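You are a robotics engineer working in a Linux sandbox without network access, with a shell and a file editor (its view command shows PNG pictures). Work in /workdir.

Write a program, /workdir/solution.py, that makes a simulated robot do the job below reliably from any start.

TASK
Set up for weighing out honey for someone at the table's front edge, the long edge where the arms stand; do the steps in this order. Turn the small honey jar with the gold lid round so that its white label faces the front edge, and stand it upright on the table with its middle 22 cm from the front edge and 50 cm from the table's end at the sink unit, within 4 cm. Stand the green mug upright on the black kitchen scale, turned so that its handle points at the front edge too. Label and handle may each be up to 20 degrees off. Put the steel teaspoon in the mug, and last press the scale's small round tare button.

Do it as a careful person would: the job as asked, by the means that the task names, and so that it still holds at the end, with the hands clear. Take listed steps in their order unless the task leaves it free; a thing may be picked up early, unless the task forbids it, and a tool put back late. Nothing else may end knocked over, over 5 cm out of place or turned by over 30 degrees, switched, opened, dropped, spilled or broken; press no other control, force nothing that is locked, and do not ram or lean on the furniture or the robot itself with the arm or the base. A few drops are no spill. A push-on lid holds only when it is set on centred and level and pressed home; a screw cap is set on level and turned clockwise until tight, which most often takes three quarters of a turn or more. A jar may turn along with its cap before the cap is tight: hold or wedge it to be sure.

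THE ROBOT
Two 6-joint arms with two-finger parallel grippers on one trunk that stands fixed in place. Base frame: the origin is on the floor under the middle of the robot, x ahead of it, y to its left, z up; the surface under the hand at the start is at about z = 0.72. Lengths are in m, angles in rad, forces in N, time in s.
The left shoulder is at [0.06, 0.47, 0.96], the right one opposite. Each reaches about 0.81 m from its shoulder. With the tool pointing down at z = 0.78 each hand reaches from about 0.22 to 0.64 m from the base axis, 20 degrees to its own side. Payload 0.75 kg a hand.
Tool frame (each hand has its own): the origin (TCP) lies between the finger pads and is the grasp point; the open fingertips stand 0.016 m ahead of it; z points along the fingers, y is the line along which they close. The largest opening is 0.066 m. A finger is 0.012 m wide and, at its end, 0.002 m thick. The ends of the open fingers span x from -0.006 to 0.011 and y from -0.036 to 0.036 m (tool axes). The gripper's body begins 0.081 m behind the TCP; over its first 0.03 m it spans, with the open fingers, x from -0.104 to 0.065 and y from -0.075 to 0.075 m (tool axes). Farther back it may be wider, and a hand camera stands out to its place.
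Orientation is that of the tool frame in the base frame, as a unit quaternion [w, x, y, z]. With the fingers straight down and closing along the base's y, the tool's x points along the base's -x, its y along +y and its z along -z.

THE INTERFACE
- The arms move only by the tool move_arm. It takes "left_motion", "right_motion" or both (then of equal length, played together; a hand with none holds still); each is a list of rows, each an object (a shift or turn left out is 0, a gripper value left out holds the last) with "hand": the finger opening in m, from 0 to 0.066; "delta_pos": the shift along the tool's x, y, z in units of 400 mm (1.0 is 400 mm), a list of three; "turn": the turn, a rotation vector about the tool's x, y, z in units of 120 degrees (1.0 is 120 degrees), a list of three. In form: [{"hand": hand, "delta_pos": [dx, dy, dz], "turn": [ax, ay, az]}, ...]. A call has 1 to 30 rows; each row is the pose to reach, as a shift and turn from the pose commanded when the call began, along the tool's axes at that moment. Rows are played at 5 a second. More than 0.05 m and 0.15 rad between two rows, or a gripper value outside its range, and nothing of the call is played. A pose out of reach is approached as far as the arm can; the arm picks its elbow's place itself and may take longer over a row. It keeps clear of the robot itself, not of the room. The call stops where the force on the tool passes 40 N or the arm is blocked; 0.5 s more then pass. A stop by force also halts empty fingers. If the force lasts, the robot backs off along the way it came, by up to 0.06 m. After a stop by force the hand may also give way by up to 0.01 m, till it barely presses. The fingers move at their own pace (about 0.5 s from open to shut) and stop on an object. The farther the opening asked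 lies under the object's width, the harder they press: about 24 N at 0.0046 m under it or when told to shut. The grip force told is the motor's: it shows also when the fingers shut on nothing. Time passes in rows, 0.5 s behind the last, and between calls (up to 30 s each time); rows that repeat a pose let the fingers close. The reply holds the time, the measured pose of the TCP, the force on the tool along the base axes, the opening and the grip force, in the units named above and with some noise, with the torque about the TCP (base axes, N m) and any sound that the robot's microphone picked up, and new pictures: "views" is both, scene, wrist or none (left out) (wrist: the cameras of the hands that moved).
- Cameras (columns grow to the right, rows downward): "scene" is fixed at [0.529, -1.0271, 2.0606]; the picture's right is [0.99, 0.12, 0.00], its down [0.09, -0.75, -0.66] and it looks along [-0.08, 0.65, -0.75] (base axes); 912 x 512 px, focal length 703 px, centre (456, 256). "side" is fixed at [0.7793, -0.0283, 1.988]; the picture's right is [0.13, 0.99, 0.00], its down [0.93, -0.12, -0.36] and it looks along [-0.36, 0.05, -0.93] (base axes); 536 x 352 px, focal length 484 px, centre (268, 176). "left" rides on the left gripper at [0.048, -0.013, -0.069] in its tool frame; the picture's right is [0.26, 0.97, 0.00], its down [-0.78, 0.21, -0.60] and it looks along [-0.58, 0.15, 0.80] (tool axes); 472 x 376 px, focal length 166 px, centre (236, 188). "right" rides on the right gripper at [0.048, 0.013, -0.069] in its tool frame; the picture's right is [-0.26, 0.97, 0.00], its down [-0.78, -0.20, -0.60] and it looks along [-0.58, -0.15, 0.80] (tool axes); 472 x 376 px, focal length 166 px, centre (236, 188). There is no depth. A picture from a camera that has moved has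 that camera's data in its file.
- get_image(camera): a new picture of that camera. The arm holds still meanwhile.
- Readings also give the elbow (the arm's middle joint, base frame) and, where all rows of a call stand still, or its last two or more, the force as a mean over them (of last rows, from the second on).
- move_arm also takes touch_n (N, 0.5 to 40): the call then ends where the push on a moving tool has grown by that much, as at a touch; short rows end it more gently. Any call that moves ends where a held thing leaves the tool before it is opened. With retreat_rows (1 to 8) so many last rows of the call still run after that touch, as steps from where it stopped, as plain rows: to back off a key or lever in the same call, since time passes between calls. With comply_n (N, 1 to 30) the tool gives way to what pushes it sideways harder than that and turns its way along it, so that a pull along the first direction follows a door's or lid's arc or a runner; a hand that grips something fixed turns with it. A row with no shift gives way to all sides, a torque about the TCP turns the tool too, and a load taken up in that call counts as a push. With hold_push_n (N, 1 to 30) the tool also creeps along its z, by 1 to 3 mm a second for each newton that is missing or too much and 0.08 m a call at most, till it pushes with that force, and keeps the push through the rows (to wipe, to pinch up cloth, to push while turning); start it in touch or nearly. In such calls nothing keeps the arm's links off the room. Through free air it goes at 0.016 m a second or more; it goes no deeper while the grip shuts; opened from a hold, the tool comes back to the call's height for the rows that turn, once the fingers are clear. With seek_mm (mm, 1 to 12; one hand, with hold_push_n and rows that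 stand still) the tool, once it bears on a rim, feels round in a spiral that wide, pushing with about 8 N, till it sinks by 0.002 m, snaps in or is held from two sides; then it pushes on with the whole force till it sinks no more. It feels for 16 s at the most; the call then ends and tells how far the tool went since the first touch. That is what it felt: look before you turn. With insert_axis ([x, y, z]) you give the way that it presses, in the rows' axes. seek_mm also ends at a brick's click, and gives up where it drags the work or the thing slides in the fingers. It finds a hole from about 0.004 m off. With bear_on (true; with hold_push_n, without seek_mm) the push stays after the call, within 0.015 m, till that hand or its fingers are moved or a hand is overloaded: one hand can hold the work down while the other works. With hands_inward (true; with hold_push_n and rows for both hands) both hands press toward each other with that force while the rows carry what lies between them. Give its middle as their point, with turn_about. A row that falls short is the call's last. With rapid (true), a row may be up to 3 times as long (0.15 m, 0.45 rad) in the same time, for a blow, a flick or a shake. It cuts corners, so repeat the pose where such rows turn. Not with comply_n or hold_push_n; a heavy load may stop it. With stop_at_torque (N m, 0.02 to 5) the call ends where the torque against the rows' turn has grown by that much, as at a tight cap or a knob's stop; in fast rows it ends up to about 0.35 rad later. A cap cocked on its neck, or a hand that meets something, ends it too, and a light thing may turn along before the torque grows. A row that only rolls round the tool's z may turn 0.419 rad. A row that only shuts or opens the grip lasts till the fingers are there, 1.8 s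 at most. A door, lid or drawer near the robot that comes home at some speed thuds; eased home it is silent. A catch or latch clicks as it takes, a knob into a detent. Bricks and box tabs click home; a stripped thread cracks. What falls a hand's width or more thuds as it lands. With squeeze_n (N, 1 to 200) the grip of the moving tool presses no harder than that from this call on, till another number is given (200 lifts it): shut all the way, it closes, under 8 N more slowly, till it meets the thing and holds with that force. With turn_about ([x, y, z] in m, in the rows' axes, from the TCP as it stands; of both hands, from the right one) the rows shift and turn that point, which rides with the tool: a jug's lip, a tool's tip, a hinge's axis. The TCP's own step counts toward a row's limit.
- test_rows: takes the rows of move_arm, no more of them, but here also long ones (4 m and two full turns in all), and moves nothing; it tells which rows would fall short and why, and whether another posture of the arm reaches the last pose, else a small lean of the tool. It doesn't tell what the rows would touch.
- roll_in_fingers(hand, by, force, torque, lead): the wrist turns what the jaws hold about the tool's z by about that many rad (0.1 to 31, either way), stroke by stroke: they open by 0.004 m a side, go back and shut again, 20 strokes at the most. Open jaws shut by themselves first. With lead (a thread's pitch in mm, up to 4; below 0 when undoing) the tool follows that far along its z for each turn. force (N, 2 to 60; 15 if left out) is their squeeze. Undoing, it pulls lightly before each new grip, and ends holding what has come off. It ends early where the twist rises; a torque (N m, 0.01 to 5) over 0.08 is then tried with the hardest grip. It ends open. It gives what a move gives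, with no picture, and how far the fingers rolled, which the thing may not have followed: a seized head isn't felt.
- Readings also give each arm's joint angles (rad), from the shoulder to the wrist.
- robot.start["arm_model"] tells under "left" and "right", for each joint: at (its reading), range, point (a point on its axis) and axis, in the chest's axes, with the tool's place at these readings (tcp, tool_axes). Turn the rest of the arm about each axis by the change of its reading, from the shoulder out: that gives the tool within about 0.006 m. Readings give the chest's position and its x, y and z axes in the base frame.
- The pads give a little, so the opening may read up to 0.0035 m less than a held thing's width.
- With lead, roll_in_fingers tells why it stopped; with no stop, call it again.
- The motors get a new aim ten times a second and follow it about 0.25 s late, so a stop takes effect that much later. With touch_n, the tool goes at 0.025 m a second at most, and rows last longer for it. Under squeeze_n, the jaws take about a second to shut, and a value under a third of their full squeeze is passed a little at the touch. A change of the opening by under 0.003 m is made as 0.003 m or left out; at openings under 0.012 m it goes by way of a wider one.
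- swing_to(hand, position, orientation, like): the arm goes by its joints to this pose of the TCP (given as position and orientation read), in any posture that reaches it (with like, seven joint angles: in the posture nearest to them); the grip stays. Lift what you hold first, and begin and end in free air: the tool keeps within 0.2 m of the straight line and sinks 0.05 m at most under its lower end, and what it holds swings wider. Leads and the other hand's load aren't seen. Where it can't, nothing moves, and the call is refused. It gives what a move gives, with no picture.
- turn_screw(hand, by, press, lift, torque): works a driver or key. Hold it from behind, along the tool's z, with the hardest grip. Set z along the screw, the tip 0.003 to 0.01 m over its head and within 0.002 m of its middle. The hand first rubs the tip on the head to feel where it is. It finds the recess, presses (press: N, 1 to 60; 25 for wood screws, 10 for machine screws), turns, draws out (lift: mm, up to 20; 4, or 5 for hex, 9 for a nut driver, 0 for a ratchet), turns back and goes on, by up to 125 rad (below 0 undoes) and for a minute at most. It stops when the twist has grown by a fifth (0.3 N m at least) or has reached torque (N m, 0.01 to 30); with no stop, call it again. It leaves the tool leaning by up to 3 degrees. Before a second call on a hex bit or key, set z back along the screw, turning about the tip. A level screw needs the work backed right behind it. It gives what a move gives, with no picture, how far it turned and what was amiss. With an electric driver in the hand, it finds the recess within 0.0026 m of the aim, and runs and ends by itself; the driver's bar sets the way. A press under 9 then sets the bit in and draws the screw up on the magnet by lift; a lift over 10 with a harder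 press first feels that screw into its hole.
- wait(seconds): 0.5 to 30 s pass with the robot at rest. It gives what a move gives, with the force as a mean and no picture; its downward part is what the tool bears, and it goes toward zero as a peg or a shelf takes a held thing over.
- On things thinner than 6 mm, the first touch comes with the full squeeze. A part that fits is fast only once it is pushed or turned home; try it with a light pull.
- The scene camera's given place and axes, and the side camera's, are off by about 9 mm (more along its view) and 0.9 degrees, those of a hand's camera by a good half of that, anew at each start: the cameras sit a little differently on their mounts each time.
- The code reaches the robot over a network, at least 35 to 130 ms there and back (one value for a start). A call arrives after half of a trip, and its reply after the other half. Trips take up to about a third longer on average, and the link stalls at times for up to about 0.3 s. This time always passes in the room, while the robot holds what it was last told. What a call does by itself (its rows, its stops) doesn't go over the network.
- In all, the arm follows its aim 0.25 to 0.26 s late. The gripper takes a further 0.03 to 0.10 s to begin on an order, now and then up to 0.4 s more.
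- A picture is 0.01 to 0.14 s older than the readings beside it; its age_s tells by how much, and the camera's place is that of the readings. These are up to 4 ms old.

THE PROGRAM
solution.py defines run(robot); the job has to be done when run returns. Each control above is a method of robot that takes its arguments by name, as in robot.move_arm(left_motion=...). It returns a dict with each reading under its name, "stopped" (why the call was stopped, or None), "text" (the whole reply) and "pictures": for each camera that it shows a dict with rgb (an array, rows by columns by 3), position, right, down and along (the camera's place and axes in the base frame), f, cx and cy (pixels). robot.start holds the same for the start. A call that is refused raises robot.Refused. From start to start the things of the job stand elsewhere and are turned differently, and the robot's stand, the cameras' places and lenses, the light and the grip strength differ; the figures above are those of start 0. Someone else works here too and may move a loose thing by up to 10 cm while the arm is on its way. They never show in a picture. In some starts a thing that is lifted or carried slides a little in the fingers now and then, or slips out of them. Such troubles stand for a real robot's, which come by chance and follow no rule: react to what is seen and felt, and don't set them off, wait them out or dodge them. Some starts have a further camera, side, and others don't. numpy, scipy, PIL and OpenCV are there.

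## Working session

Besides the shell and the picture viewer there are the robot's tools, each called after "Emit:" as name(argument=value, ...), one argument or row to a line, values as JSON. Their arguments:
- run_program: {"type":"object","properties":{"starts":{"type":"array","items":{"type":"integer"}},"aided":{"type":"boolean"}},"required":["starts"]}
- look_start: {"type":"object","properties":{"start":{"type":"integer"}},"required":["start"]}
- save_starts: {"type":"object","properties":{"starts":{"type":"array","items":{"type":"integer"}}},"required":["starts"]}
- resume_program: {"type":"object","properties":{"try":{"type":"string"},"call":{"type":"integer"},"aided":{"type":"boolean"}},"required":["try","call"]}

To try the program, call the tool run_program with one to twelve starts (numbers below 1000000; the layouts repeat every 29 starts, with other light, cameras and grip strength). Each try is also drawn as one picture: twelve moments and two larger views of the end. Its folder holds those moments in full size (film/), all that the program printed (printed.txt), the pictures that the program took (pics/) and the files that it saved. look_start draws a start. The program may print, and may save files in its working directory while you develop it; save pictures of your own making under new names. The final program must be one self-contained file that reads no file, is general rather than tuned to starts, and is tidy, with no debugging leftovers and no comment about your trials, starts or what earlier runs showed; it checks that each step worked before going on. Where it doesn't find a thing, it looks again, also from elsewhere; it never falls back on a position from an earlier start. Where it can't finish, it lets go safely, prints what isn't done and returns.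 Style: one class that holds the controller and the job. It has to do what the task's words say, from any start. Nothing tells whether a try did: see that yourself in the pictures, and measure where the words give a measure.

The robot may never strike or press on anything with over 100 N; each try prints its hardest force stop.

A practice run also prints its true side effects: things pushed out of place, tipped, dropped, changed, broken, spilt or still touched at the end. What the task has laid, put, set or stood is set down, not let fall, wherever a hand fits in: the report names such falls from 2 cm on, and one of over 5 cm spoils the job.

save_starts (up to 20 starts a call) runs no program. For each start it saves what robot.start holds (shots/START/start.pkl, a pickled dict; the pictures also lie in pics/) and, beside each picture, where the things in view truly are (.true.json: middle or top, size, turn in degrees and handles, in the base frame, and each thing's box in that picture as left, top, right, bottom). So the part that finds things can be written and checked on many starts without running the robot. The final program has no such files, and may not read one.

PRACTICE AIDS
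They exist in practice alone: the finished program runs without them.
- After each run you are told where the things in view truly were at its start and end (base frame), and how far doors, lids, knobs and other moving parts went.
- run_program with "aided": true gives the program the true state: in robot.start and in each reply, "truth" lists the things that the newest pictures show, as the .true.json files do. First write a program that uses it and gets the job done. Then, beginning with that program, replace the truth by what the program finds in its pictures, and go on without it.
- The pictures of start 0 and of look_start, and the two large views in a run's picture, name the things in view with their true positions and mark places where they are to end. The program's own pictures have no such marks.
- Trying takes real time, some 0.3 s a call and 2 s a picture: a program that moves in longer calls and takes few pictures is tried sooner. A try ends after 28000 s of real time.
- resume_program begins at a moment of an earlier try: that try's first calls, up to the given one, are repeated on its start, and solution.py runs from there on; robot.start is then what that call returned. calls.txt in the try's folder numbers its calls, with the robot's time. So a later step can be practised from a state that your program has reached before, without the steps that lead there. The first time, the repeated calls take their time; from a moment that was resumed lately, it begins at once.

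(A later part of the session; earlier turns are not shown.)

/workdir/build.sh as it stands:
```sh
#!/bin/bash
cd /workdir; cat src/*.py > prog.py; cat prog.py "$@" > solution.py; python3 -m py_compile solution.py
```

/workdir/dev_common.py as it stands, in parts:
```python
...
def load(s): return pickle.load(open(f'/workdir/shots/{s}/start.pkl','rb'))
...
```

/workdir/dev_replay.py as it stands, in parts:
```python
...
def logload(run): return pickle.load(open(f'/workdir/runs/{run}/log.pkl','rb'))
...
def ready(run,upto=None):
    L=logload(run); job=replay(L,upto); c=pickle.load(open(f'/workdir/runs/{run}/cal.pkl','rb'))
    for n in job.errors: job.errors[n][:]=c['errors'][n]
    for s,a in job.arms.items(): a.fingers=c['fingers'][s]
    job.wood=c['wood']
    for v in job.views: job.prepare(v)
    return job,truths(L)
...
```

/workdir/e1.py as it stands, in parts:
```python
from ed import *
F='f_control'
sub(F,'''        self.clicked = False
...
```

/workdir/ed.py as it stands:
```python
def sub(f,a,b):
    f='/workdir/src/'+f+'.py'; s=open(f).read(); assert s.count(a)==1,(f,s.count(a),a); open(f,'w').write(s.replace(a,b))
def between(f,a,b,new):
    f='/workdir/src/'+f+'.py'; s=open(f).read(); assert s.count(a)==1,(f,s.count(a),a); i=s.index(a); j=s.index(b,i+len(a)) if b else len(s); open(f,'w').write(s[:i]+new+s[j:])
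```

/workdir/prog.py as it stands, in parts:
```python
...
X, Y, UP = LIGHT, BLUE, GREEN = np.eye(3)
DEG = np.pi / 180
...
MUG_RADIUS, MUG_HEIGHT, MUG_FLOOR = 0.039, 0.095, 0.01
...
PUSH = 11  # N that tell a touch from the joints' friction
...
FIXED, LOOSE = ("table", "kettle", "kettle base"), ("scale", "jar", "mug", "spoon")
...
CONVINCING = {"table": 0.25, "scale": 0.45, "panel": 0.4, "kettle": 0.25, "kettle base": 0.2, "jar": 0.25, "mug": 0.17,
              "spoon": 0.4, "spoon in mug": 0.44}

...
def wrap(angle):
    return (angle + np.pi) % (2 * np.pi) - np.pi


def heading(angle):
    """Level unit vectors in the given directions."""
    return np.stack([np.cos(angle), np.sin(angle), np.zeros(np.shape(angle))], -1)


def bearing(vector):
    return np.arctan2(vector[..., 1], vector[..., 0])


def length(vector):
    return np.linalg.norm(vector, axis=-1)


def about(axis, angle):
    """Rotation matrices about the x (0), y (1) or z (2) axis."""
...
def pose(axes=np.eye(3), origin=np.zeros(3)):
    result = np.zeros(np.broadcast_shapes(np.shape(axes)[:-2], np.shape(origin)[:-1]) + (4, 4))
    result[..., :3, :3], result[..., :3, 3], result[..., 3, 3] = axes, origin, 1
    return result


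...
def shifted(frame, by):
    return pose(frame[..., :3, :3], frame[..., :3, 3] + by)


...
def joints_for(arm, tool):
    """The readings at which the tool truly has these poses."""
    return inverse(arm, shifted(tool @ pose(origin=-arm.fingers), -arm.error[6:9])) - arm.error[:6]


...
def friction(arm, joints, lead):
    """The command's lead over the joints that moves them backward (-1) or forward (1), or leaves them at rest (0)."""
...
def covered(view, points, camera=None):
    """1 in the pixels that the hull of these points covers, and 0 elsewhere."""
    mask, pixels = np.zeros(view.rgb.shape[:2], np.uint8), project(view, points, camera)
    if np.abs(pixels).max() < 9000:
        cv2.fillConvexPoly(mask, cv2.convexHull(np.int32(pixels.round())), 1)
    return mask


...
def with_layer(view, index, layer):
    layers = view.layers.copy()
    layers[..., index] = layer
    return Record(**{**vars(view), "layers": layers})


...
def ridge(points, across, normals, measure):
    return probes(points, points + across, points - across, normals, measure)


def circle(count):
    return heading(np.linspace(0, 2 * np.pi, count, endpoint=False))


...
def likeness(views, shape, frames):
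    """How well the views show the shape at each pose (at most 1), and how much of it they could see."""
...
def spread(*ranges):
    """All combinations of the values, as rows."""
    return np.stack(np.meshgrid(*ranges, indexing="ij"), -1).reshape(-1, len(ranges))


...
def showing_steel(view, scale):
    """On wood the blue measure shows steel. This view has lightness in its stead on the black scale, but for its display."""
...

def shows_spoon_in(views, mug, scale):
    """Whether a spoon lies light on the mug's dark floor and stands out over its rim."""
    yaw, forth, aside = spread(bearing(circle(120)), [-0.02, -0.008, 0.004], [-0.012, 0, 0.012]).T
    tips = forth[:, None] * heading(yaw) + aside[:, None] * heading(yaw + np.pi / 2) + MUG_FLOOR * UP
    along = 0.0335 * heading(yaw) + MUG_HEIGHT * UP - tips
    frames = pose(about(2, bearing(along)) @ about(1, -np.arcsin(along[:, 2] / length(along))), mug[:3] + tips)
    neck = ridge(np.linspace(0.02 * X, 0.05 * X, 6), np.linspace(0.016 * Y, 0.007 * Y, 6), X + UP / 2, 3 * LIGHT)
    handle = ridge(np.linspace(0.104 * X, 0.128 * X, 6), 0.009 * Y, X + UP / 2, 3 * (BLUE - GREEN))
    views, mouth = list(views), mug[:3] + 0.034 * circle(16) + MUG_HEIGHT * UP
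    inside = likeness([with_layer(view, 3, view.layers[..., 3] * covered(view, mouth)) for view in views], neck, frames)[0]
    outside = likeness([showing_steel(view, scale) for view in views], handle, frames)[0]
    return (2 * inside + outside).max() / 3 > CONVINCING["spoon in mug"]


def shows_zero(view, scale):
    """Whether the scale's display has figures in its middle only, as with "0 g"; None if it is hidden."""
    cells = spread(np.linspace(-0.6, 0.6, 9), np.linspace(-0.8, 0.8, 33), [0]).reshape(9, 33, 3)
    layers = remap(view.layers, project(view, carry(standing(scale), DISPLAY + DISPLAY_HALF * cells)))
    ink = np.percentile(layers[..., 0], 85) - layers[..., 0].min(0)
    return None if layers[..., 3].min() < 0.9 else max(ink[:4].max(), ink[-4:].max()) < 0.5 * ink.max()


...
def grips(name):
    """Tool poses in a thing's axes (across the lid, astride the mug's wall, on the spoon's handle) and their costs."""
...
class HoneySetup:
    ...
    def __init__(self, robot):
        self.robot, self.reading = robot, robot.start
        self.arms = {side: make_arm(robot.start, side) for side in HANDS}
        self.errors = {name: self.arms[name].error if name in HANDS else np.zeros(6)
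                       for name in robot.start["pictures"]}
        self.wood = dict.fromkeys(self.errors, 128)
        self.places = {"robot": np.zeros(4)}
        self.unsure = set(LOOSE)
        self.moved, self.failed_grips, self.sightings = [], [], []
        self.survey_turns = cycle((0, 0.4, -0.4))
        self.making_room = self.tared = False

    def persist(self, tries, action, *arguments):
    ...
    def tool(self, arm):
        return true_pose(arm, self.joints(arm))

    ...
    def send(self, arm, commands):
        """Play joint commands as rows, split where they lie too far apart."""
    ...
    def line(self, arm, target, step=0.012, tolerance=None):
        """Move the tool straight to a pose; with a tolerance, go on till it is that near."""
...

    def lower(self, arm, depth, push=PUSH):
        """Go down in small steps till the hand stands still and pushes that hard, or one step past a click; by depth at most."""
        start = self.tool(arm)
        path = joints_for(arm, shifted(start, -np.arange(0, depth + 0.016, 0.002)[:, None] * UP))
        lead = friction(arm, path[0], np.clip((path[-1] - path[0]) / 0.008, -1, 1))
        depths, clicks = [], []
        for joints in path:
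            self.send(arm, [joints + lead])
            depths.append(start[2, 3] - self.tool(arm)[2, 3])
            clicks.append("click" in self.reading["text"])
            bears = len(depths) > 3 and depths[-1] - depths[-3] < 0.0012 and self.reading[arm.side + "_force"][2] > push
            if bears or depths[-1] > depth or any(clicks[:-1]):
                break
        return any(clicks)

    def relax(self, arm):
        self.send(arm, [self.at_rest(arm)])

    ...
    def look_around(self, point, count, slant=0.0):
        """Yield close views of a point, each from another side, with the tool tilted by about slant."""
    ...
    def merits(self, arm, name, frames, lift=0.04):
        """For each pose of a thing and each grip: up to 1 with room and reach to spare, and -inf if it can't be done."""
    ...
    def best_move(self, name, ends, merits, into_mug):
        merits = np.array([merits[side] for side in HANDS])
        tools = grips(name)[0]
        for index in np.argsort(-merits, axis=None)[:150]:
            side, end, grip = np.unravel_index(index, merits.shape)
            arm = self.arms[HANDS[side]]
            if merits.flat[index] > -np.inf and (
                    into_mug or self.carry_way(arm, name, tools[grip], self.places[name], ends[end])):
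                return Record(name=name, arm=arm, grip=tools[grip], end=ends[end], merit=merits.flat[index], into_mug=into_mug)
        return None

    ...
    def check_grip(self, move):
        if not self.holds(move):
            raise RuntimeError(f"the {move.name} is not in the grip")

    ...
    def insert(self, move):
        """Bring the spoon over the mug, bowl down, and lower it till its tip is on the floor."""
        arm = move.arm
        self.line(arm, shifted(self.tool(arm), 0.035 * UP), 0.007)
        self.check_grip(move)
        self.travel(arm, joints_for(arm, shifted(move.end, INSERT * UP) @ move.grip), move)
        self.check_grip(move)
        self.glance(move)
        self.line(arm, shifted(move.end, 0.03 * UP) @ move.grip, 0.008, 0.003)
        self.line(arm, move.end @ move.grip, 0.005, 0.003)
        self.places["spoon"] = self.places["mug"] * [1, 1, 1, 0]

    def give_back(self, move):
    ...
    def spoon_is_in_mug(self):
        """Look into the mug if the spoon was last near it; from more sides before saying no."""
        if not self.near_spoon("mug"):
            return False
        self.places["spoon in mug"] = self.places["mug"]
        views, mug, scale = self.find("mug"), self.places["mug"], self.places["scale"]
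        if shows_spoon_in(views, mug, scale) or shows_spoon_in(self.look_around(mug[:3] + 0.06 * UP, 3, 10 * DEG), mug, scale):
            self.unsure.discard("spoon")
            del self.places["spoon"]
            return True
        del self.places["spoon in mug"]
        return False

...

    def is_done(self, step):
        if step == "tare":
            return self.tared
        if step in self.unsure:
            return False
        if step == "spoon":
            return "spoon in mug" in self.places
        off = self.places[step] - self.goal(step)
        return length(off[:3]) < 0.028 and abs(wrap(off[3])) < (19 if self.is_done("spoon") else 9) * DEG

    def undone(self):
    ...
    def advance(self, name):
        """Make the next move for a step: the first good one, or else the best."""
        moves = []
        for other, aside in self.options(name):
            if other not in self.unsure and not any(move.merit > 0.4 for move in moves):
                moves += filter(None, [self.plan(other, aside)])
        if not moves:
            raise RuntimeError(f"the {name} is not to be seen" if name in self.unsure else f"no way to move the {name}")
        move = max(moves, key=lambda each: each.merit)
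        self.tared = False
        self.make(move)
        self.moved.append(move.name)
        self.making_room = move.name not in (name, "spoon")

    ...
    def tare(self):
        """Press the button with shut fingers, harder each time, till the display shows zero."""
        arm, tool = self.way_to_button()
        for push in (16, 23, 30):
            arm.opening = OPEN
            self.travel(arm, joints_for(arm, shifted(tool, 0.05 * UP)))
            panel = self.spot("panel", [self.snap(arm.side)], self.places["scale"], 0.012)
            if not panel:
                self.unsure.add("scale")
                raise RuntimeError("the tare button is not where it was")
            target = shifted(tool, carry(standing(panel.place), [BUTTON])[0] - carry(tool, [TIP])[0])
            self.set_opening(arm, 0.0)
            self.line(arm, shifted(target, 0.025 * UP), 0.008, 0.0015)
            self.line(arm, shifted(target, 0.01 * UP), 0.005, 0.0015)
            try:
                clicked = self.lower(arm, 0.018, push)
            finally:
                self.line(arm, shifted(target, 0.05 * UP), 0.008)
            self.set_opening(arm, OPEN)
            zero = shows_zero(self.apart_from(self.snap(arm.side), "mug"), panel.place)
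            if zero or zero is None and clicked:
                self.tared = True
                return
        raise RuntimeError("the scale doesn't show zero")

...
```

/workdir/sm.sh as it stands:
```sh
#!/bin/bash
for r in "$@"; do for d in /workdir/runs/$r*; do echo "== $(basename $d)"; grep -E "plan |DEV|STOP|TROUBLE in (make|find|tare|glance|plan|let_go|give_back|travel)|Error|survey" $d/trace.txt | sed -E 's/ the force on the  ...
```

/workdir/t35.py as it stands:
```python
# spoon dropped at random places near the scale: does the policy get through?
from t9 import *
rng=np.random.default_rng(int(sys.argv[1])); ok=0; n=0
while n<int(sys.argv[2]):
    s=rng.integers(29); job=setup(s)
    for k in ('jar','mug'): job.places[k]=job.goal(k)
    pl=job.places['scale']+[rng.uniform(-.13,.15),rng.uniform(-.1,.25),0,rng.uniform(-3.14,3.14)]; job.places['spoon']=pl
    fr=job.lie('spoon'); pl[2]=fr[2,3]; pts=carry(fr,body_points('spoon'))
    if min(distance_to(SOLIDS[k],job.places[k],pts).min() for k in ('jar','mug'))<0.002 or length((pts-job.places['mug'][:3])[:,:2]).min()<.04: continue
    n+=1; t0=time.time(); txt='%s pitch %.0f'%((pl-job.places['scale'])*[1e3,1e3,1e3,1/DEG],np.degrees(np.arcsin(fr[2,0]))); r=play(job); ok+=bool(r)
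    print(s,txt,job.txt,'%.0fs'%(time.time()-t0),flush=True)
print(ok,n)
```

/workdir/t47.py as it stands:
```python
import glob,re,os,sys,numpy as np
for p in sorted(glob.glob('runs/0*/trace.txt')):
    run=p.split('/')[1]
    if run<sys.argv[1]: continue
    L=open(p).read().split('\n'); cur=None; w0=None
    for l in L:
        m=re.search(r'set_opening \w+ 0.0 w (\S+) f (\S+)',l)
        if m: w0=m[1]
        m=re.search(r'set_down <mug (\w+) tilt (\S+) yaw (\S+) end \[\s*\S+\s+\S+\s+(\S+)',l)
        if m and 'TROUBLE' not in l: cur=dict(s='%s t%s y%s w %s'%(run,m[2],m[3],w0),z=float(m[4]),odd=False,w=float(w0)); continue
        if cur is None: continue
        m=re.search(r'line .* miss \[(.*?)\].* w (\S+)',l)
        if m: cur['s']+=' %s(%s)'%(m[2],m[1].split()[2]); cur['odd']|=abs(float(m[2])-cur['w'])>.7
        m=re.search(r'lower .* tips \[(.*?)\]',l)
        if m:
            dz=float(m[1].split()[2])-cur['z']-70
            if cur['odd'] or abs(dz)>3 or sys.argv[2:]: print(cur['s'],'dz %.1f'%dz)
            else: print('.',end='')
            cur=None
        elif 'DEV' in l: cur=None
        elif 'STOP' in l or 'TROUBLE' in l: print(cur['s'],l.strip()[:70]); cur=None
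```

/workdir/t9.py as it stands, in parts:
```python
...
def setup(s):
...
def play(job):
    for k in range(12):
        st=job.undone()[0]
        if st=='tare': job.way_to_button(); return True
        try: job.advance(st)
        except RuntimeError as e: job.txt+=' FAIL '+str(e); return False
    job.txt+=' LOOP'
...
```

```bash
cd /workdir && python3 - <<'E'
from ed import *
between('d_find','def shows_spoon_in','def shows_zero','''def spoon_in_likeness(views, mug, scale):
    """How well the views show a spoon that lies light on the mug's dark floor, rises from it and stands out over the rim."""
    yaw, forth, aside = spread(bearing(circle(120)), np.linspace(-0.02, 0.012, 5), np.linspace(-0.014, 0.014, 5)).T
    tips = forth[:, None] * heading(yaw) + aside[:, None] * heading(yaw + np.pi / 2) + MUG_FLOOR * UP
    along = 0.0335 * heading(yaw) + MUG_HEIGHT * UP - tips
    frames = pose(about(2, bearing(along)) @ about(1, -np.arcsin(along[:, 2] / length(along))), mug[:3] + tips)
    views, mouth = list(views), mug[:3] + 0.034 * circle(16) + MUG_HEIGHT * UP
    inside = [with_layer(view, 3, view.layers[..., 3] * covered(view, mouth)) for view in views]
    outside = [showing_steel(view, scale) for view in views]
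    neck, stem, handle = (
        likeness(shown, ridge(np.linspace(low * X, high * X, 6), across, X + UP / 2, measure), frames)[0].max()
        for shown, low, high, across, measure in ((inside, 0.02, 0.05, np.linspace(0.016 * Y, 0.007 * Y, 6), 3 * LIGHT),
                                                  (inside, 0.045, 0.085, 0.007 * Y, 4 * LIGHT),
                                                  (outside, 0.104, 0.128, 0.009 * Y, 3 * (BLUE - GREEN))))
    return (2 * neck + stem + handle) / 4


''')
sub('f_control','''        if shows_spoon_in(views, mug, scale) or shows_spoon_in(self.look_around(mug[:3] + 0.06 * UP, 3, 10 * DEG), mug, scale):
''','''        least = CONVINCING["spoon put in" if length((mug - self.places["spoon"])[:2]) < 0.015 else "spoon fallen in"]
        if any(spoon_in_likeness(each, mug, scale) > least for each in (views, self.look_around(mug[:3] + 0.06 * UP, 3, 10 * DEG))):
''')
sub('a_head','"spoon in mug": 0.44}','"spoon put in": 0.43, "spoon fallen in": 0.55}')
sub('f_control','''        self.line(arm, move.end @ move.grip, 0.005, 0.003)
''','''        self.line(arm, move.end @ move.grip, 0.005, 0.003)
        self.check_grip(move)
''')
between('f_control','    def lower(self','    def relax(self','''    def lower(self, arm, depth, push=PUSH):
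        """Go down in small steps till the hand stands still and pushes that hard, by depth at most. True if something clicked."""
        start = self.tool(arm)
        path = joints_for(arm, shifted(start, -np.arange(0, depth + 0.016, 0.002)[:, None] * UP))
        lead = friction(arm, path[0], np.clip((path[-1] - path[0]) / 0.008, -1, 1))
        depths, clicked = [], False
        for joints in path:
            self.send(arm, [joints + lead])
            depths.append(start[2, 3] - self.tool(arm)[2, 3])
            clicked |= "click" in self.reading["text"]
            stands = len(depths) > 3 and depths[-1] - depths[-3] < 0.0012
            if stands and self.reading[arm.side + "_force"][2] > push or depths[-1] > depth:
                break
        return clicked

''')
sub('f_control','for push in (16, 23, 30):','for push in (14, 22, 30):')
sub('f_control','''        tools = grips(name)[0]
        for index in np.argsort(-merits, axis=None)[:150]:''','''        merits[np.argsort(np.argsort(-merits, 1), 1) >= 8] = -np.inf  # only the best few ends for each grip
        tools = grips(name)[0]
        for index in np.argsort(-merits, axis=None)[:240]:''')
E
./build.sh; cat > t54.py <<'E'
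from dev_replay import *
data=[d for d in pickle.load(open('inmug.pkl','rb'))]
r=[(d[2] and d[0]!='015_start12',spoon_in_likeness([Record(**{**vars(v),'layers':np.float32(v.layers)}) for v in d[4]],d[3],d[6])) for d in data]
print(np.sort([s for y,s in r if y])[:10],np.sort([s for y,s in r if not y])[::-1][:14])
E
python3 t54.py; cat > t55.py <<'E'
from t9 import *
from dev_replay import ready,logload
run=sys.argv[1]; i=int(sys.argv[2]); job,T=ready(run,1); L=logload(run); job.places=L['log'][i][1]['places']; job.unsure=set()
print({k:(v*[1e3,1e3,1e3,1/DEG]).round() for k,v in job.places.items() if k in LOOSE})
t0=time.time(); play(job); print(job.txt,time.time()-t0)
E
python3 t55.py 025_start9 -1; sed -n '/^def play/,/^if/p' t9.py
```

```text
[0.189 0.23  0.235 0.58  0.581 0.606 0.635 0.635 0.642 0.647] [0.488 0.46  0.449 0.443 0.425 0.415 0.403 0.394 0.393 0.385 0.385 0.374 0.369 0.368]
{'scale': array([455.,   0., 720.,  -0.]), 'jar': array([ 479.,  184.,  720., -179.]), 'mug': array([ 478.,    2.,  738., -179.]), 'spoon': array([456.,  75., 738.,  59.])}
def play(job):
    for k in range(12):
        st=job.undone()[0]
        if st=='tare': job.way_to_button(); return True
        try: job.advance(st)
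        except RuntimeError as e: job.txt+=' FAIL '+str(e); return False
    job.txt+=' LOOP'
if __name__=='__main__':Traceback (most recent call last):
  File "/workdir/prog.py", line 848, in anchor
    self.reading = self.robot.swing_to(hand=arm.side, position=target[:3, 3].tolist(), orientation=[w, x, y, z],
                   ^^^^^^^^^^^^^^^^^^^
AttributeError: 'R' object has no attribute 'swing_to'

During handling of the above exception, another exception occurred:

Traceback (most recent call last):
  File "/workdir/prog.py", line 1307, in make
    self.take(move)
    ~~~~~~~~~^^^^^^
  File "/workdir/prog.py", line 1213, in take
    self.persist(3, self.travel, arm, joints_for(arm, self.lie(name) @ move.grip @ ahead(-handling.back)))
    ~~~~~~~~~~~~^^^^^^^^^^^^^^^^^^^^^^^^^^^^^^^^^^^^^^^^^^^^^^^^^^^^^^^^^^^^^^^^^^^^^^^^^^^^^^^^^^^^^^^^^^
  File "/workdir/prog.py", line 817, in persist
    return action(*arguments)
  File "/workdir/prog.py", line 944, in travel
    self.follow(arm, best)
    ~~~~~~~~~~~^^^^^^^^^^^
  File "/workdir/prog.py", line 884, in follow
    self.send(arm, commands)
    ~~~~~~~~~^^^^^^^^^^^^^^^
  File "/workdir/prog.py", line 857, in send
    self.anchor(arm)
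    ~~~~~~~~~~~^^^^^
  File "/workdir/prog.py", line 850, in anchor
    except self.robot.Refused:
           ^^^^^^^^^^^^^^^^^^
AttributeError: 'R' object has no attribute 'Refused'

During handling of the above exception, another exception occurred:

Traceback (most recent call last):
  File "/workdir/prog.py", line 868, in send
    self.reading = self.robot.move_arm(**{arm.side + "_motion": rows})
                   ^^^^^^^^^^^^^^^^^^^
AttributeError: 'R' object has no attribute 'move_arm'

During handling of the above exception, another exception occurred:

Traceback (most recent call last):
  File "/workdir/t55.py", line 5, in <module>
    t0=time.time(); play(job); print(job.txt,time.time()-t0)
                    ~~~~^^^^^
  File "/workdir/t9.py", line 24, in play
    try: job.advance(st)
         ~~~~~~~~~~~^^^^
  File "/workdir/prog.py", line 1383, in advance
    self.make(move)
    ~~~~~~~~~^^^^^^
  File "/workdir/prog.py", line 1318, in make
    self.let_go(move)
    ~~~~~~~~~~~^^^^^^
  File "/workdir/prog.py", line 1298, in let_go
    self.persist(4, self.set_opening, arm, handling.opening)
    ~~~~~~~~~~~~^^^^^^^^^^^^^^^^^^^^^^^^^^^^^^^^^^^^^^^^^^^^
  File "/workdir/prog.py", line 817, in persist
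    return action(*arguments)
  File "/workdir/prog.py", line 923, in set_opening
    self.send(arm, [arm.command] * 5)
    ~~~~~~~~~^^^^^^^^^^^^^^^^^^^^^^^^
  File "/workdir/prog.py", line 869, in send
    except self.robot.Refused as refusal:
           ^^^^^^^^^^^^^^^^^^
AttributeError: 'R' object has no attribute 'Refused'
```

```bash
cd /workdir && cat > t55.py <<'E'
from t9 import *
from dev_replay import ready,logload
run=sys.argv[1]; i=int(sys.argv[2]); real,T=ready(run,1); L=logload(run); job=setup(9); job.arms=real.arms; job.places=L['log'][i][1]['places']; job.unsure=set()
t0=time.time(); play(job); print(job.txt,time.time()-t0)
E
python3 t55.py 025_start9 -1 2>&1 | tail -3; (timeout 560 python3 t9.py > t9.out2 2>&1 &); timeout 500 python3 t35.py 2 50 > t35.out 2>&1; grep -E "FAIL|LOOP" t35.out | cut -c1-250; tail -1 t35.out; diff <(sed 's/ [0-9]*s$//' t9.out) <(sed 's/ [0-9]*s$//' t9.out2)
```

```text
 | jar l t12 m2.41[-11.  90.] | jar l t12 m2.00[0. 0.] | jar l t12 m2.41[-11.  90.] | jar l t12 m2.00[0. 0.] | jar l t12 m2.41[-11.  90.] | jar l t12 m2.00[0. 0.] FAIL no way to move the spoon 110.76941084861755
13 [-113.  -27.   15.   23.] pitch 7  | mug l t0 m2.04[-58. 389.] | mug l t0 m1.88[0. 0.] | mug l t0 m2.04[-58. 389.] | mug l t0 m1.88[0. 0.] | mug l t0 m2.04[-58. 389.] | mug l t0 m1.88[0. 0.] FAIL no way to move the spoon 84s
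49 50
```

```bash
cd /workdir && python3 - <<'E'
from ed import *
sub('f_control','''        self.making_room = self.tared = False
''','''        self.making_room = self.tared = self.lenient = False
''')
sub('f_control','''        return length(off[:3]) < 0.028 and abs(wrap(off[3])) < (19 if self.is_done("spoon") else 9) * DEG
''','''        return length(off[:3]) < 0.028 and abs(wrap(off[3])) < (18 if self.lenient or self.is_done("spoon") else 9) * DEG
''')
sub('f_control','''        if not moves:
''','''        if not moves:
            self.lenient = True
''')
sub('f_control','''    def is_done(self, step):
''','''    def is_done(self, step):
        """Label and handle are held to half of what is allowed, as long as they are easy to put right."""
''')
E
./build.sh devrun.py
```

```text
(no output)
```

Emit:
run_program(
  starts=[1000,1001,1002,1003,1004,1005,1006,1007],
  aided=true,
)

```text
start 1000: the program ran to its end; ended at 384 s after 218 calls; force stops 0; side effects: none; picture: runs/026_start1000/film.png
truly, at the start (base frame, m): honey jar middle [0.575, 0.044, 0.768], turned -85.0 degrees; pale worktable top top [0.628, 0.31, 0.72], turned -90.0 degrees; mug middle [0.523, -0.3, 0.767], turned -86.0 degrees; kitchen scale pan top [0.468, -0.1, 0.738], turned -90.0 degrees; teaspoon middle [0.429, 0.191, 0.727], turned 10.0 degrees; kitchen scale tare button middle [0.364, -0.155, 0.739], slid to -0.0 (shut 0.0, open 0.002); kitchen scale middle [0.45, -0.1, 0.729], turned -90.0 degrees; kettle switch middle [0.572, 0.448, 0.937], turned to 0.0 degrees (shut 0.0, open 14.0); kettle lid middle [0.659, 0.509, 0.926], turned to -0.0 degrees (shut 0.0, open 78.0); lid middle [0.575, 0.044, 0.812], turned -85.0 degrees; electric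 kettle middle [0.63, 0.489, 0.829], turned -145.0 degrees; tear strip middle [0.721, -0.201, 0.725], turned -90.0 degrees; tear strip middle [0.722, -0.3, 0.725], turned -90.0 degrees
truly, at the end (base frame, m): honey jar middle [0.498, 0.068, 0.768], turned -91.0 degrees; pale worktable top top [0.628, 0.31, 0.72], turned -90.0 degrees; mug middle [0.455, -0.101, 0.785], turned 179.0 degrees; kitchen scale pan top [0.468, -0.1, 0.738], turned -90.0 degrees; teaspoon middle [0.479, -0.121, 0.808], turned 97.0 degrees; kitchen scale tare button middle [0.364, -0.155, 0.739], slid to -0.0 (shut 0.0, open 0.002); kettle switch middle [0.572, 0.448, 0.937], turned to 0.0 degrees (shut 0.0, open 14.0); kettle lid middle [0.659, 0.509, 0.926], turned to -0.0 degrees (shut 0.0, open 78.0)
truly, parts that move: kitchen scale tare button slides from 0 (shut) to 2 (open) mm: -0 at the start, -0 to 2 on the way, -0 at the end; kettle switch turns from 0 (shut) to 14 (open) degrees: 0 at the start, 0 to 0 on the way, 0 at the end; kettle lid turns from 0 (shut) to 78 (open) degrees: -0 at the start, -0 to -0 on the way, -0 at the end; top left sink unit drawer slides from 0 (shut) to 475 (open) mm: 0 at the start, 0 to 0 on the way, 0 at the end

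start 1001: the program ran to its end; ended at 474 s after 261 calls; force stops 0; side effects: none; picture: runs/026_start1001/film.png
truly, at the start (base frame, m): honey jar middle [0.517, 0.143, 0.768], turned 170.0 degrees; pale worktable top top [0.578, 0.36, 0.72], turned -90.0 degrees; mug middle [0.489, -0.269, 0.767], turned 62.0 degrees; kitchen scale pan top [0.418, -0.05, 0.738], turned -90.0 degrees; teaspoon middle [0.323, 0.221, 0.727], turned 85.0 degrees; kitchen scale tare button middle [0.314, -0.105, 0.739], slid to -0.0 (shut 0.0, open 0.002); lid middle [0.517, 0.143, 0.812], turned 170.0 degrees; kitchen scale middle [0.4, -0.05, 0.729], turned -90.0 degrees; kettle switch middle [0.522, 0.498, 0.937], turned to 0.0 degrees (shut 0.0, open 14.0)
truly, at the end (base frame, m): honey jar middle [0.422, 0.132, 0.768], turned -91.0 degrees; pale worktable top top [0.578, 0.36, 0.72], turned -90.0 degrees; mug middle [0.402, -0.046, 0.785], turned 179.0 degrees; kitchen scale pan top [0.418, -0.05, 0.738], turned -90.0 degrees; teaspoon middle [0.438, -0.057, 0.809], turned 149.0 degrees; kitchen scale tare button middle [0.314, -0.105, 0.739], slid to -0.0 (shut 0.0, open 0.002); kettle switch middle [0.522, 0.498, 0.937], turned to 0.0 degrees (shut 0.0, open 14.0); sponge middle [0.45, -0.72, 0.926]; kettle lid middle [0.609, 0.559, 0.926], turned to -0.0 degrees (shut 0.0, open 78.0); electric kettle middle [0.58, 0.539, 0.829], turned -145.0 degrees
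truly, parts that move: kitchen scale tare button slides from 0 (shut) to 2 (open) mm: -0 at the start, -0 to 2 on the way, -0 at the end; kettle switch turns from 0 (shut) to 14 (open) degrees: 0 at the start, 0 to 0 on the way, 0 at the end; kettle lid turns from 0 (shut) to 78 (open) degrees: -0 at the start, -0 to -0 on the way, -0 at the end; top left sink unit drawer slides from 0 (shut) to 475 (open) mm: 0 at the start, 0 to 0 on the way, 0 at the end

start 1002: the program ran to its end; ended at 413 s after 230 calls; force stops 0; side effects: none; picture: runs/026_start1002/film.png
truly, at the start (base frame, m): honey jar middle [0.515, 0.115, 0.768], turned 109.0 degrees; pale worktable top top [0.578, 0.36, 0.72], turned -90.0 degrees; mug middle [0.472, -0.301, 0.767], turned -19.0 degrees; kitchen scale pan top [0.418, -0.05, 0.738], turned -90.0 degrees; teaspoon middle [0.353, 0.361, 0.727], turned 136.0 degrees; kitchen scale tare button middle [0.314, -0.105, 0.739], slid to -0.0 (shut 0.0, open 0.002); lid middle [0.515, 0.115, 0.812], turned 109.0 degrees; kitchen scale middle [0.4, -0.05, 0.729], turned -90.0 degrees; tear strip middle [0.671, -0.151, 0.725], turned -90.0 degrees; tear strip middle [0.672, -0.25, 0.725], turned -90.0 degrees; drink sachet middle [0.712, -0.15, 0.725], turned -90.0 degrees; kettle switch middle [0.522, 0.498, 0.937], turned to 0.0 degrees (shut 0.0, open 14.0); drink sachet middle [0.713, -0.25, 0.725], turned -90.0 degrees
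truly, at the end (base frame, m): honey jar middle [0.424, 0.128, 0.768], turned -90.0 degrees; pale worktable top top [0.578, 0.36, 0.72], turned -90.0 degrees; mug middle [0.403, -0.049, 0.785], turned 174.0 degrees; kitchen scale pan top [0.418, -0.05, 0.738], turned -90.0 degrees; teaspoon middle [0.415, -0.071, 0.809], turned 72.0 degrees; kitchen scale tare button middle [0.314, -0.105, 0.739], slid to -0.0 (shut 0.0, open 0.002); kettle switch middle [0.522, 0.498, 0.937], turned to 0.0 degrees (shut 0.0, open 14.0); sponge middle [0.45, -0.72, 0.926]; kettle lid middle [0.609, 0.559, 0.926], turned to -0.0 degrees (shut 0.0, open 78.0)
truly, parts that move: kitchen scale tare button slides from 0 (shut) to 2 (open) mm: -0 at the start, -0 to 2 on the way, -0 at the end; kettle switch turns from 0 (shut) to 14 (open) degrees: 0 at the start, 0 to 0 on the way, 0 at the end; top left sink unit drawer slides from 0 (shut) to 475 (open) mm: 0 at the start, 0 to 0 on the way, 0 at the end; kettle lid turns from 0 (shut) to 78 (open) degrees: -0 at the start, -0 to -0 on the way, -0 at the end; second left sink unit drawer slides from 0 (shut) to 475 (open) mm: 0 at the start, 0 to 0 on the way, 0 at the end

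start 1003: the program ran to its end; ended at 392 s after 217 calls; force stops 0; side effects: none; picture: runs/026_start1003/film.png
truly, at the start (base frame, m): honey jar middle [0.51, 0.114, 0.768], turned 142.0 degrees; pale worktable top top [0.578, 0.36, 0.72], turned -90.0 degrees; mug middle [0.473, -0.232, 0.767], turned 170.0 degrees; kitchen scale pan top [0.418, -0.05, 0.738], turned -90.0 degrees; teaspoon middle [0.405, 0.266, 0.727], turned 23.0 degrees; kitchen scale tare button middle [0.314, -0.105, 0.739], slid to -0.0 (shut 0.0, open 0.002); lid middle [0.51, 0.114, 0.812], turned 142.0 degrees; kitchen scale middle [0.4, -0.05, 0.729], turned -90.0 degrees
truly, at the end (base frame, m): honey jar middle [0.423, 0.125, 0.768], turned -93.0 degrees; pale worktable top top [0.578, 0.36, 0.72], turned -90.0 degrees; mug middle [0.403, -0.047, 0.785], turned -179.0 degrees; kitchen scale pan top [0.418, -0.05, 0.738], turned -90.0 degrees; teaspoon middle [0.423, -0.069, 0.809], turned 88.0 degrees; kitchen scale tare button middle [0.314, -0.105, 0.739], slid to -0.0 (shut 0.0, open 0.002); kettle switch middle [0.522, 0.498, 0.937], turned to 0.0 degrees (shut 0.0, open 14.0); sponge middle [0.45, -0.72, 0.926]; kettle lid middle [0.609, 0.559, 0.926], turned to -0.0 degrees (shut 0.0, open 78.0); electric kettle middle [0.58, 0.539, 0.829], turned -145.0 degrees
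truly, parts that move: kitchen scale tare button slides from 0 (shut) to 2 (open) mm: -0 at the start, -0 to 2 on the way, -0 at the end; kettle switch turns from 0 (shut) to 14 (open) degrees: 0 at the start, 0 to 0 on the way, 0 at the end; kettle lid turns from 0 (shut) to 78 (open) degrees: -0 at the start, -0 to -0 on the way, -0 at the end; top left sink unit drawer slides from 0 (shut) to 475 (open) mm: 0 at the start, 0 to 0 on the way, 0 at the end; second left sink unit drawer slides from 0 (shut) to 475 (open) mm: 0 at the start, 0 to 0 on the way, 0 at the end

start 1004: the program ran to its end; ended at 399 s after 222 calls; force stops 0; side effects: none; picture: runs/026_start1004/film.png
truly, at the start (base frame, m): honey jar middle [0.513, 0.11, 0.768], turned -148.0 degrees; pale worktable top top [0.578, 0.36, 0.72], turned -90.0 degrees; mug middle [0.465, -0.306, 0.767], turned -132.0 degrees; kitchen scale pan top [0.418, -0.05, 0.738], turned -90.0 degrees; teaspoon middle [0.409, 0.304, 0.727], turned 164.0 degrees; kitchen scale tare button middle [0.314, -0.105, 0.739], slid to -0.0 (shut 0.0, open 0.002); lid middle [0.513, 0.11, 0.812], turned -148.0 degrees; kitchen scale middle [0.4, -0.05, 0.729], turned -90.0 degrees; tear strip middle [0.672, -0.25, 0.725], turned -90.0 degrees; tear strip middle [0.671, -0.15, 0.725], turned -90.0 degrees; drink sachet middle [0.713, -0.25, 0.725], turned -90.0 degrees
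truly, at the end (base frame, m): honey jar middle [0.426, 0.132, 0.768], turned -90.0 degrees; pale worktable top top [0.578, 0.36, 0.72], turned -90.0 degrees; mug middle [0.404, -0.045, 0.785], turned 174.0 degrees; kitchen scale pan top [0.418, -0.05, 0.738], turned -90.0 degrees; teaspoon middle [0.417, -0.068, 0.809], turned 73.0 degrees; kitchen scale tare button middle [0.314, -0.105, 0.739], slid to -0.0 (shut 0.0, open 0.002); sponge middle [0.45, -0.72, 0.926]; kettle lid middle [0.609, 0.559, 0.926], turned to -0.0 degrees (shut 0.0, open 78.0); lid middle [0.426, 0.132, 0.812], turned -90.0 degrees; electric kettle middle [0.58, 0.539, 0.829], turned -145.0 degrees
truly, parts that move: kitchen scale tare button slides from 0 (shut) to 2 (open) mm: -0 at the start, -0 to 2 on the way, -0 at the end; top left sink unit drawer slides from 0 (shut) to 475 (open) mm: 0 at the start, 0 to 0 on the way, 0 at the end; kettle lid turns from 0 (shut) to 78 (open) degrees: -0 at the start, -0 to -0 on the way, -0 at the end; kettle switch turns from 0 (shut) to 14 (open) degrees: 0 at the start, 0 to 0 on the way, 0 at the end; second left sink unit drawer slides from 0 (shut) to 475 (open) mm: 0 at the start, 0 to 0 on the way, 0 at the end

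start 1005: the program ran to its end; ended at 521 s after 315 calls; force stops 0; side effects: none; picture: runs/026_start1005/film.png
truly, at the start (base frame, m): honey jar middle [0.575, 0.025, 0.768], turned 130.0 degrees; pale worktable top top [0.578, 0.36, 0.72], turned -90.0 degrees; mug middle [0.476, -0.272, 0.767], turned -134.0 degrees; kitchen scale pan top [0.418, -0.05, 0.738], turned -90.0 degrees; teaspoon middle [0.42, 0.326, 0.727], turned 44.0 degrees; kitchen scale tare button middle [0.314, -0.105, 0.739], slid to -0.0 (shut 0.0, open 0.002); kitchen scale middle [0.4, -0.05, 0.729], turned -90.0 degrees; lid middle [0.575, 0.025, 0.812], turned 130.0 degrees; kettle switch middle [0.522, 0.498, 0.937], turned to 0.0 degrees (shut 0.0, open 14.0)
truly, at the end (base frame, m): honey jar middle [0.431, 0.126, 0.768], turned -97.0 degrees; pale worktable top top [0.578, 0.36, 0.72], turned -90.0 degrees; mug middle [0.403, -0.048, 0.785], turned -179.0 degrees; kitchen scale pan top [0.418, -0.05, 0.738], turned -90.0 degrees; teaspoon middle [0.425, -0.071, 0.81], turned 94.0 degrees; kitchen scale tare button middle [0.314, -0.105, 0.739], slid to -0.0 (shut 0.0, open 0.002); kettle switch middle [0.522, 0.498, 0.937], turned to 0.0 degrees (shut 0.0, open 14.0); sponge middle [0.45, -0.72, 0.926]; kettle lid middle [0.609, 0.559, 0.926], turned to -0.0 degrees (shut 0.0, open 78.0)
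truly, parts that move: kitchen scale tare button slides from 0 (shut) to 2 (open) mm: -0 at the start, -0 to 2 on the way, -0 at the end; kettle switch turns from 0 (shut) to 14 (open) degrees: 0 at the start, 0 to 0 on the way, 0 at the end; kettle lid turns from 0 (shut) to 78 (open) degrees: -0 at the start, -0 to -0 on the way, -0 at the end; top left sink unit drawer slides from 0 (shut) to 475 (open) mm: 0 at the start, 0 to 0 on the way, 0 at the end; second left sink unit drawer slides from 0 (shut) to 475 (open) mm: 0 at the start, 0 to 0 on the way, 0 at the end
Trying again: the jar is not where it was

start 1006: the program ran to its end; ended at 448 s after 265 calls; force stops 0; side effects: none; picture: runs/026_start1006/film.png
truly, at the start (base frame, m): honey jar middle [0.526, 0.148, 0.768], turned 172.0 degrees; pale worktable top top [0.578, 0.36, 0.72], turned -90.0 degrees; mug middle [0.455, -0.307, 0.767], turned -129.0 degrees; kitchen scale pan top [0.418, -0.05, 0.738], turned -90.0 degrees; teaspoon middle [0.361, 0.337, 0.727], turned -119.0 degrees; kitchen scale tare button middle [0.314, -0.105, 0.739], slid to -0.0 (shut 0.0, open 0.002); lid middle [0.526, 0.148, 0.812], turned 172.0 degrees; kitchen scale middle [0.4, -0.05, 0.729], turned -90.0 degrees
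truly, at the end (base frame, m): honey jar middle [0.421, 0.129, 0.768], turned -91.0 degrees; pale worktable top top [0.578, 0.36, 0.72], turned -90.0 degrees; mug middle [0.4, -0.051, 0.785], turned -172.0 degrees; kitchen scale pan top [0.418, -0.05, 0.738], turned -90.0 degrees; teaspoon middle [0.423, -0.064, 0.806], turned 106.0 degrees; kitchen scale tare button middle [0.314, -0.105, 0.739], slid to -0.0 (shut 0.0, open 0.002); kettle switch middle [0.522, 0.498, 0.937], turned to 0.0 degrees (shut 0.0, open 14.0); sponge middle [0.45, -0.72, 0.926]; kettle lid middle [0.609, 0.559, 0.926], turned to -0.0 degrees (shut 0.0, open 78.0); lid middle [0.421, 0.129, 0.812], turned -91.0 degrees
truly, parts that move: kitchen scale tare button slides from 0 (shut) to 2 (open) mm: -0 at the start, -0 to 2 on the way, -0 at the end; kettle switch turns from 0 (shut) to 14 (open) degrees: 0 at the start, 0 to 0 on the way, 0 at the end; kettle lid turns from 0 (shut) to 78 (open) degrees: -0 at the start, -0 to -0 on the way, -0 at the end; top left sink unit drawer slides from 0 (shut) to 475 (open) mm: 0 at the start, 0 to 0 on the way, 0 at the end; second left sink unit drawer slides from 0 (shut) to 475 (open) mm: 0 at the start, 0 to 0 on the way, 0 at the end
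Trying again: the mug is not where it was
Trying again: stopped in row 6 (left hand): the held thing left the tool; the commanded pose is now the measured one

start 1007: the program ran to its end; ended at 415 s after 218 calls; force stops 0; side effects: none; picture: runs/026_start1007/film.png
truly, at the start (base frame, m): honey jar middle [0.577, 0.006, 0.768], turned -131.0 degrees; pale worktable top top [0.578, 0.36, 0.72], turned -90.0 degrees; mug middle [0.473, -0.292, 0.767], turned -23.0 degrees; kitchen scale pan top [0.418, -0.05, 0.738], turned -90.0 degrees; teaspoon middle [0.4, 0.307, 0.727], turned 47.0 degrees; kitchen scale tare button middle [0.314, -0.105, 0.739], slid to -0.0 (shut 0.0, open 0.002); kitchen scale middle [0.4, -0.05, 0.729], turned -90.0 degrees; lid middle [0.577, 0.006, 0.812], turned -131.0 degrees; kettle switch middle [0.522, 0.498, 0.937], turned to 0.0 degrees (shut 0.0, open 14.0); tear strip middle [0.671, -0.151, 0.725], turned -90.0 degrees
truly, at the end (base frame, m): honey jar middle [0.423, 0.128, 0.768], turned -89.0 degrees; pale worktable top top [0.578, 0.36, 0.72], turned -90.0 degrees; mug middle [0.402, -0.049, 0.785], turned 179.0 degrees; kitchen scale pan top [0.418, -0.05, 0.738], turned -90.0 degrees; teaspoon middle [0.422, -0.072, 0.81], turned 99.0 degrees; kitchen scale tare button middle [0.314, -0.105, 0.739], slid to -0.0 (shut 0.0, open 0.002); kettle switch middle [0.522, 0.498, 0.937], turned to 0.0 degrees (shut 0.0, open 14.0); sponge middle [0.45, -0.72, 0.926]; kettle lid middle [0.609, 0.559, 0.926], turned to -0.0 degrees (shut 0.0, open 78.0); electric kettle middle [0.58, 0.539, 0.829], turned -145.0 degrees; lid middle [0.423, 0.128, 0.812], turned -89.0 degrees
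truly, parts that move: kitchen scale tare button slides from 0 (shut) to 2 (open) mm: -0 at the start, -0 to 2 on the way, -0 at the end; kettle switch turns from 0 (shut) to 14 (open) degrees: 0 at the start, 0 to 0 on the way, 0 at the end; kettle lid turns from 0 (shut) to 78 (open) degrees: -0 at the start, -0 to -0 on the way, -0 at the end; top left sink unit drawer slides from 0 (shut) to 475 (open) mm: 0 at the start, 0 to 0 on the way, 0 at the end; second left sink unit drawer slides from 0 (shut) to 475 (open) mm: 0 at the start, 0 to 0 on the way, 0 at the end
```

```bash
cd /workdir; grep -E "spot (table|scale)|plan jar|spot jar" runs/026_start1000/trace.txt | sed -E 's/  +/ /g' | cut -c1-120; W=110 ./sm.sh 026_start1001 026_start1005 026_start1006; python3 t46.py 026 | cut -c1-100; python3 t47.py 026; echo; for d in runs/02[0-6]*; do grep -m1 -h "spot table" $d/trace.txt 2>/dev/null | sed -E 's/.*\[(.*)\] score (\S+).*/\1 \2/' | awk -v d=${d##*/} '{x=$1%50; y=($2+1000)%50; printf "%s %.0f %.0f %.1f %s; ", substr(d,10), x-5, y-29, $4, $5}'; done
```

```text
 116.4 spot table -> [ 250.8 -424. 720. -0.6] score 0.48 seen 2.97 doubt 0
 116.4 spot scale -> [ 451.6 -105.2 720. -1.2] score 0.79 seen 3.61 doubt 0
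 116.4 spot jar -> [ 577.8 37.5 720. -177. ] score 0.54 seen 2.19 doubt 3
 116.4 plan jar False -> <jar left tilt 45 yaw 165 end [476.1 73.6 720. 179.4] merit 1.71>
 195.2 spot jar -> [500.9 62.3 720. 178.5] score 0.57 seen 0.83 doubt 4
== 026_start1001
0.0 survey call 0
119.3 plan jar False -> <jar left tilt 12 yaw -75 end [426.8 127.6 720. 179.4] merit 2.00>
206.3 plan mug False -> <mug right tilt 0 yaw -30 end [420.3 -50.3 738. 179.4] merit 2.00>
266.4 plan spoon False -> <spoon left tilt 0 yaw 180 end [330.7 266.7 720. -90. ] merit 1.34>
340.3 plan spoon False -> <spoon left tilt -28 yaw 180 end [426.2 -50.6 768.5 150. ] merit 1.76>
== 026_start1005
0.0 survey call 0
116.3 plan jar False -> <jar left tilt 45 yaw -90 end [422.8 127.8 720. -30. ] merit 1.39>
192.3 plan jar False -> <jar left tilt 12 yaw -90 end [422.8 127.8 720. 179.7] merit 2.00>
206.0 TROUBLE in make the jar is not where it was
217.3 plan jar False -> <jar left tilt 12 yaw 60 end [422.8 127.8 720. 179.7] merit 2.00>
272.4 plan jar False -> <jar left tilt 12 yaw 45 end [422.8 127.8 720. 179.7] merit 2.00>
320.5 plan mug False -> <mug right tilt 0 yaw -165 end [416.5 -49.6 738. 179.7] merit 2.00>
377.8 plan spoon False -> <spoon left tilt -28 yaw 180 end [419.3 -55.9 768.5 90. ] merit 1.76>
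== 026_start1006
0.0 survey call 0
116.0 plan jar False -> <jar left tilt 12 yaw -90 end [427.3 130. 720. 179.9] merit 2.00>
194.1 plan mug False -> <mug right tilt 0 yaw -135 end [421.7 -47.7 738. 179.9] merit 1.84>
220.2 TROUBLE in make the mug is not where it was
227.8 plan mug False -> <mug right tilt 0 yaw 165 end [421.7 -47.7 738. 179.9] merit 1.87>
276.7 plan spoon False -> <spoon left tilt 0 yaw 180 end [421.8 -46.5 766.1 105. ] merit 1.54>
311.2 STOP stopped in row 6 (left hand): the held thing left the tool
317.2 TROUBLE in make stopped in row 6 (left hand): the held thing left the tool
325.4 plan spoon False -> <spoon left tilt 0 yaw 180 end [421.8 -46.5 766.1 105. ] merit 1.52>
026_start1000 l t-15 y 180 reach 447 along  -84 side -1.8 z0 720 dz -2.1 Fz 17.9 n  9 w 7.1
026_start1001 l t  0 y 180 reach 364 along  -42 side -2.4 z0 720 dz -1.0 Fz 18.1 n  8 w 4.8
026_start1001 l t-28 y 180 reach 301 along  -88 side  3.0 z0 720 dz -0.2 Fz 27.6 n  7 w 7.8
026_start1002 l t-28 y 180 reach 350 along  -87 side -0.5 z0 720 dz -0.9 Fz 12.2 n  7 w 7.6
026_start1003 l t-15 y 180 reach 384 along  -85 side -2.1 z0 720 dz  0.9 Fz 20.9 n  7 w 7.0
026_start1004 l t-15 y 180 reach 419 along  -86 side  0.1 z0 720 dz -0.4 Fz 11.8 n  8 w 7.4
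026_start1005 l t-28 y 180 reach 375 along  -85 side  0.5 z0 720 dz  0.9 Fz 17.3 n  6 w 7.2
026_start1006 l t  0 y 180 reach 337 along  -86 side  2.0 z0 720 dz  1.4 Fz 22.0 n  7 w 7.4
026_start1006 l t  0 y 180 reach 342 along  -87 side  1.9 z0 720 dz  1.5 Fz 20.1 n  7 w 7.2
026_start1007 l t-28 y 180 reach 367 along  -85 side -1.8 z0 720 dz  1.7 Fz 19.9 n  6 w 7.5
026_start1000 t0 y180 w 3.6 3.6(-3.8) 3.6(-0.6) dz 8.3
.......
21 -1 1 0.2 0.55; 22 -5 1 -0.1 0.54; 24 -4 -4 0.1 0.54; 25 2 0 0.7 0.53; 26 1 -3 0.0 0.55; 27 7 1 -0.1 0.57; 28 5 -2 0.3 0.55; 46 -2 -2 -0.4 0.63; 0 44 -0 0.1 0.48; 12 -4 -2 0.1 0.64; 13 3 -4 -0.2 0.57; 3 5 -1 -0.4 0.58; 6 4 -5 0.4 0.53; 9 8 2 0.5 0.48; 1 2 2 -0.0 0.64; 10 -4 -4 -0.0 0.52; 2 44 -1 -0.8 0.64; 4 -1 1 -0.2 0.59; 5 3 -2 0.7 0.48; 7 -1 0 -0.7 0.49; 11 -1 2 -0.5 0.44; 16 4 2 0.0 0.57; 19 44 -3 -0.4 0.61; 23 -4 -4 -0.3 0.50; 26 0 -2 -0.1 0.56; 28 2 0 0.1 0.57; 9 3 -4 0.1 0.49; 15 -2 2 -0.6 0.56; 16 2 1 0.1 0.57; 19 44 -5 -0.1 0.58; 23 -5 -3 -0.3 0.50; 28 1 -1 0.1 0.58; 6 3 -3 0.5 0.52; 9 9 3 0.6 0.49; 1000 -4 -3 -0.6 0.48; 1001 -4 1 -0.6 0.52; 1002 5 1 0.2 0.54; 1003 -2 3 -0.2 0.57; 1004 44 2 0.0 0.56; 1005 -4 -0 -0.3 0.56; 1006 2 1 -0.1 0.59; 1007 -1 -0 0.4 0.53; 
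```

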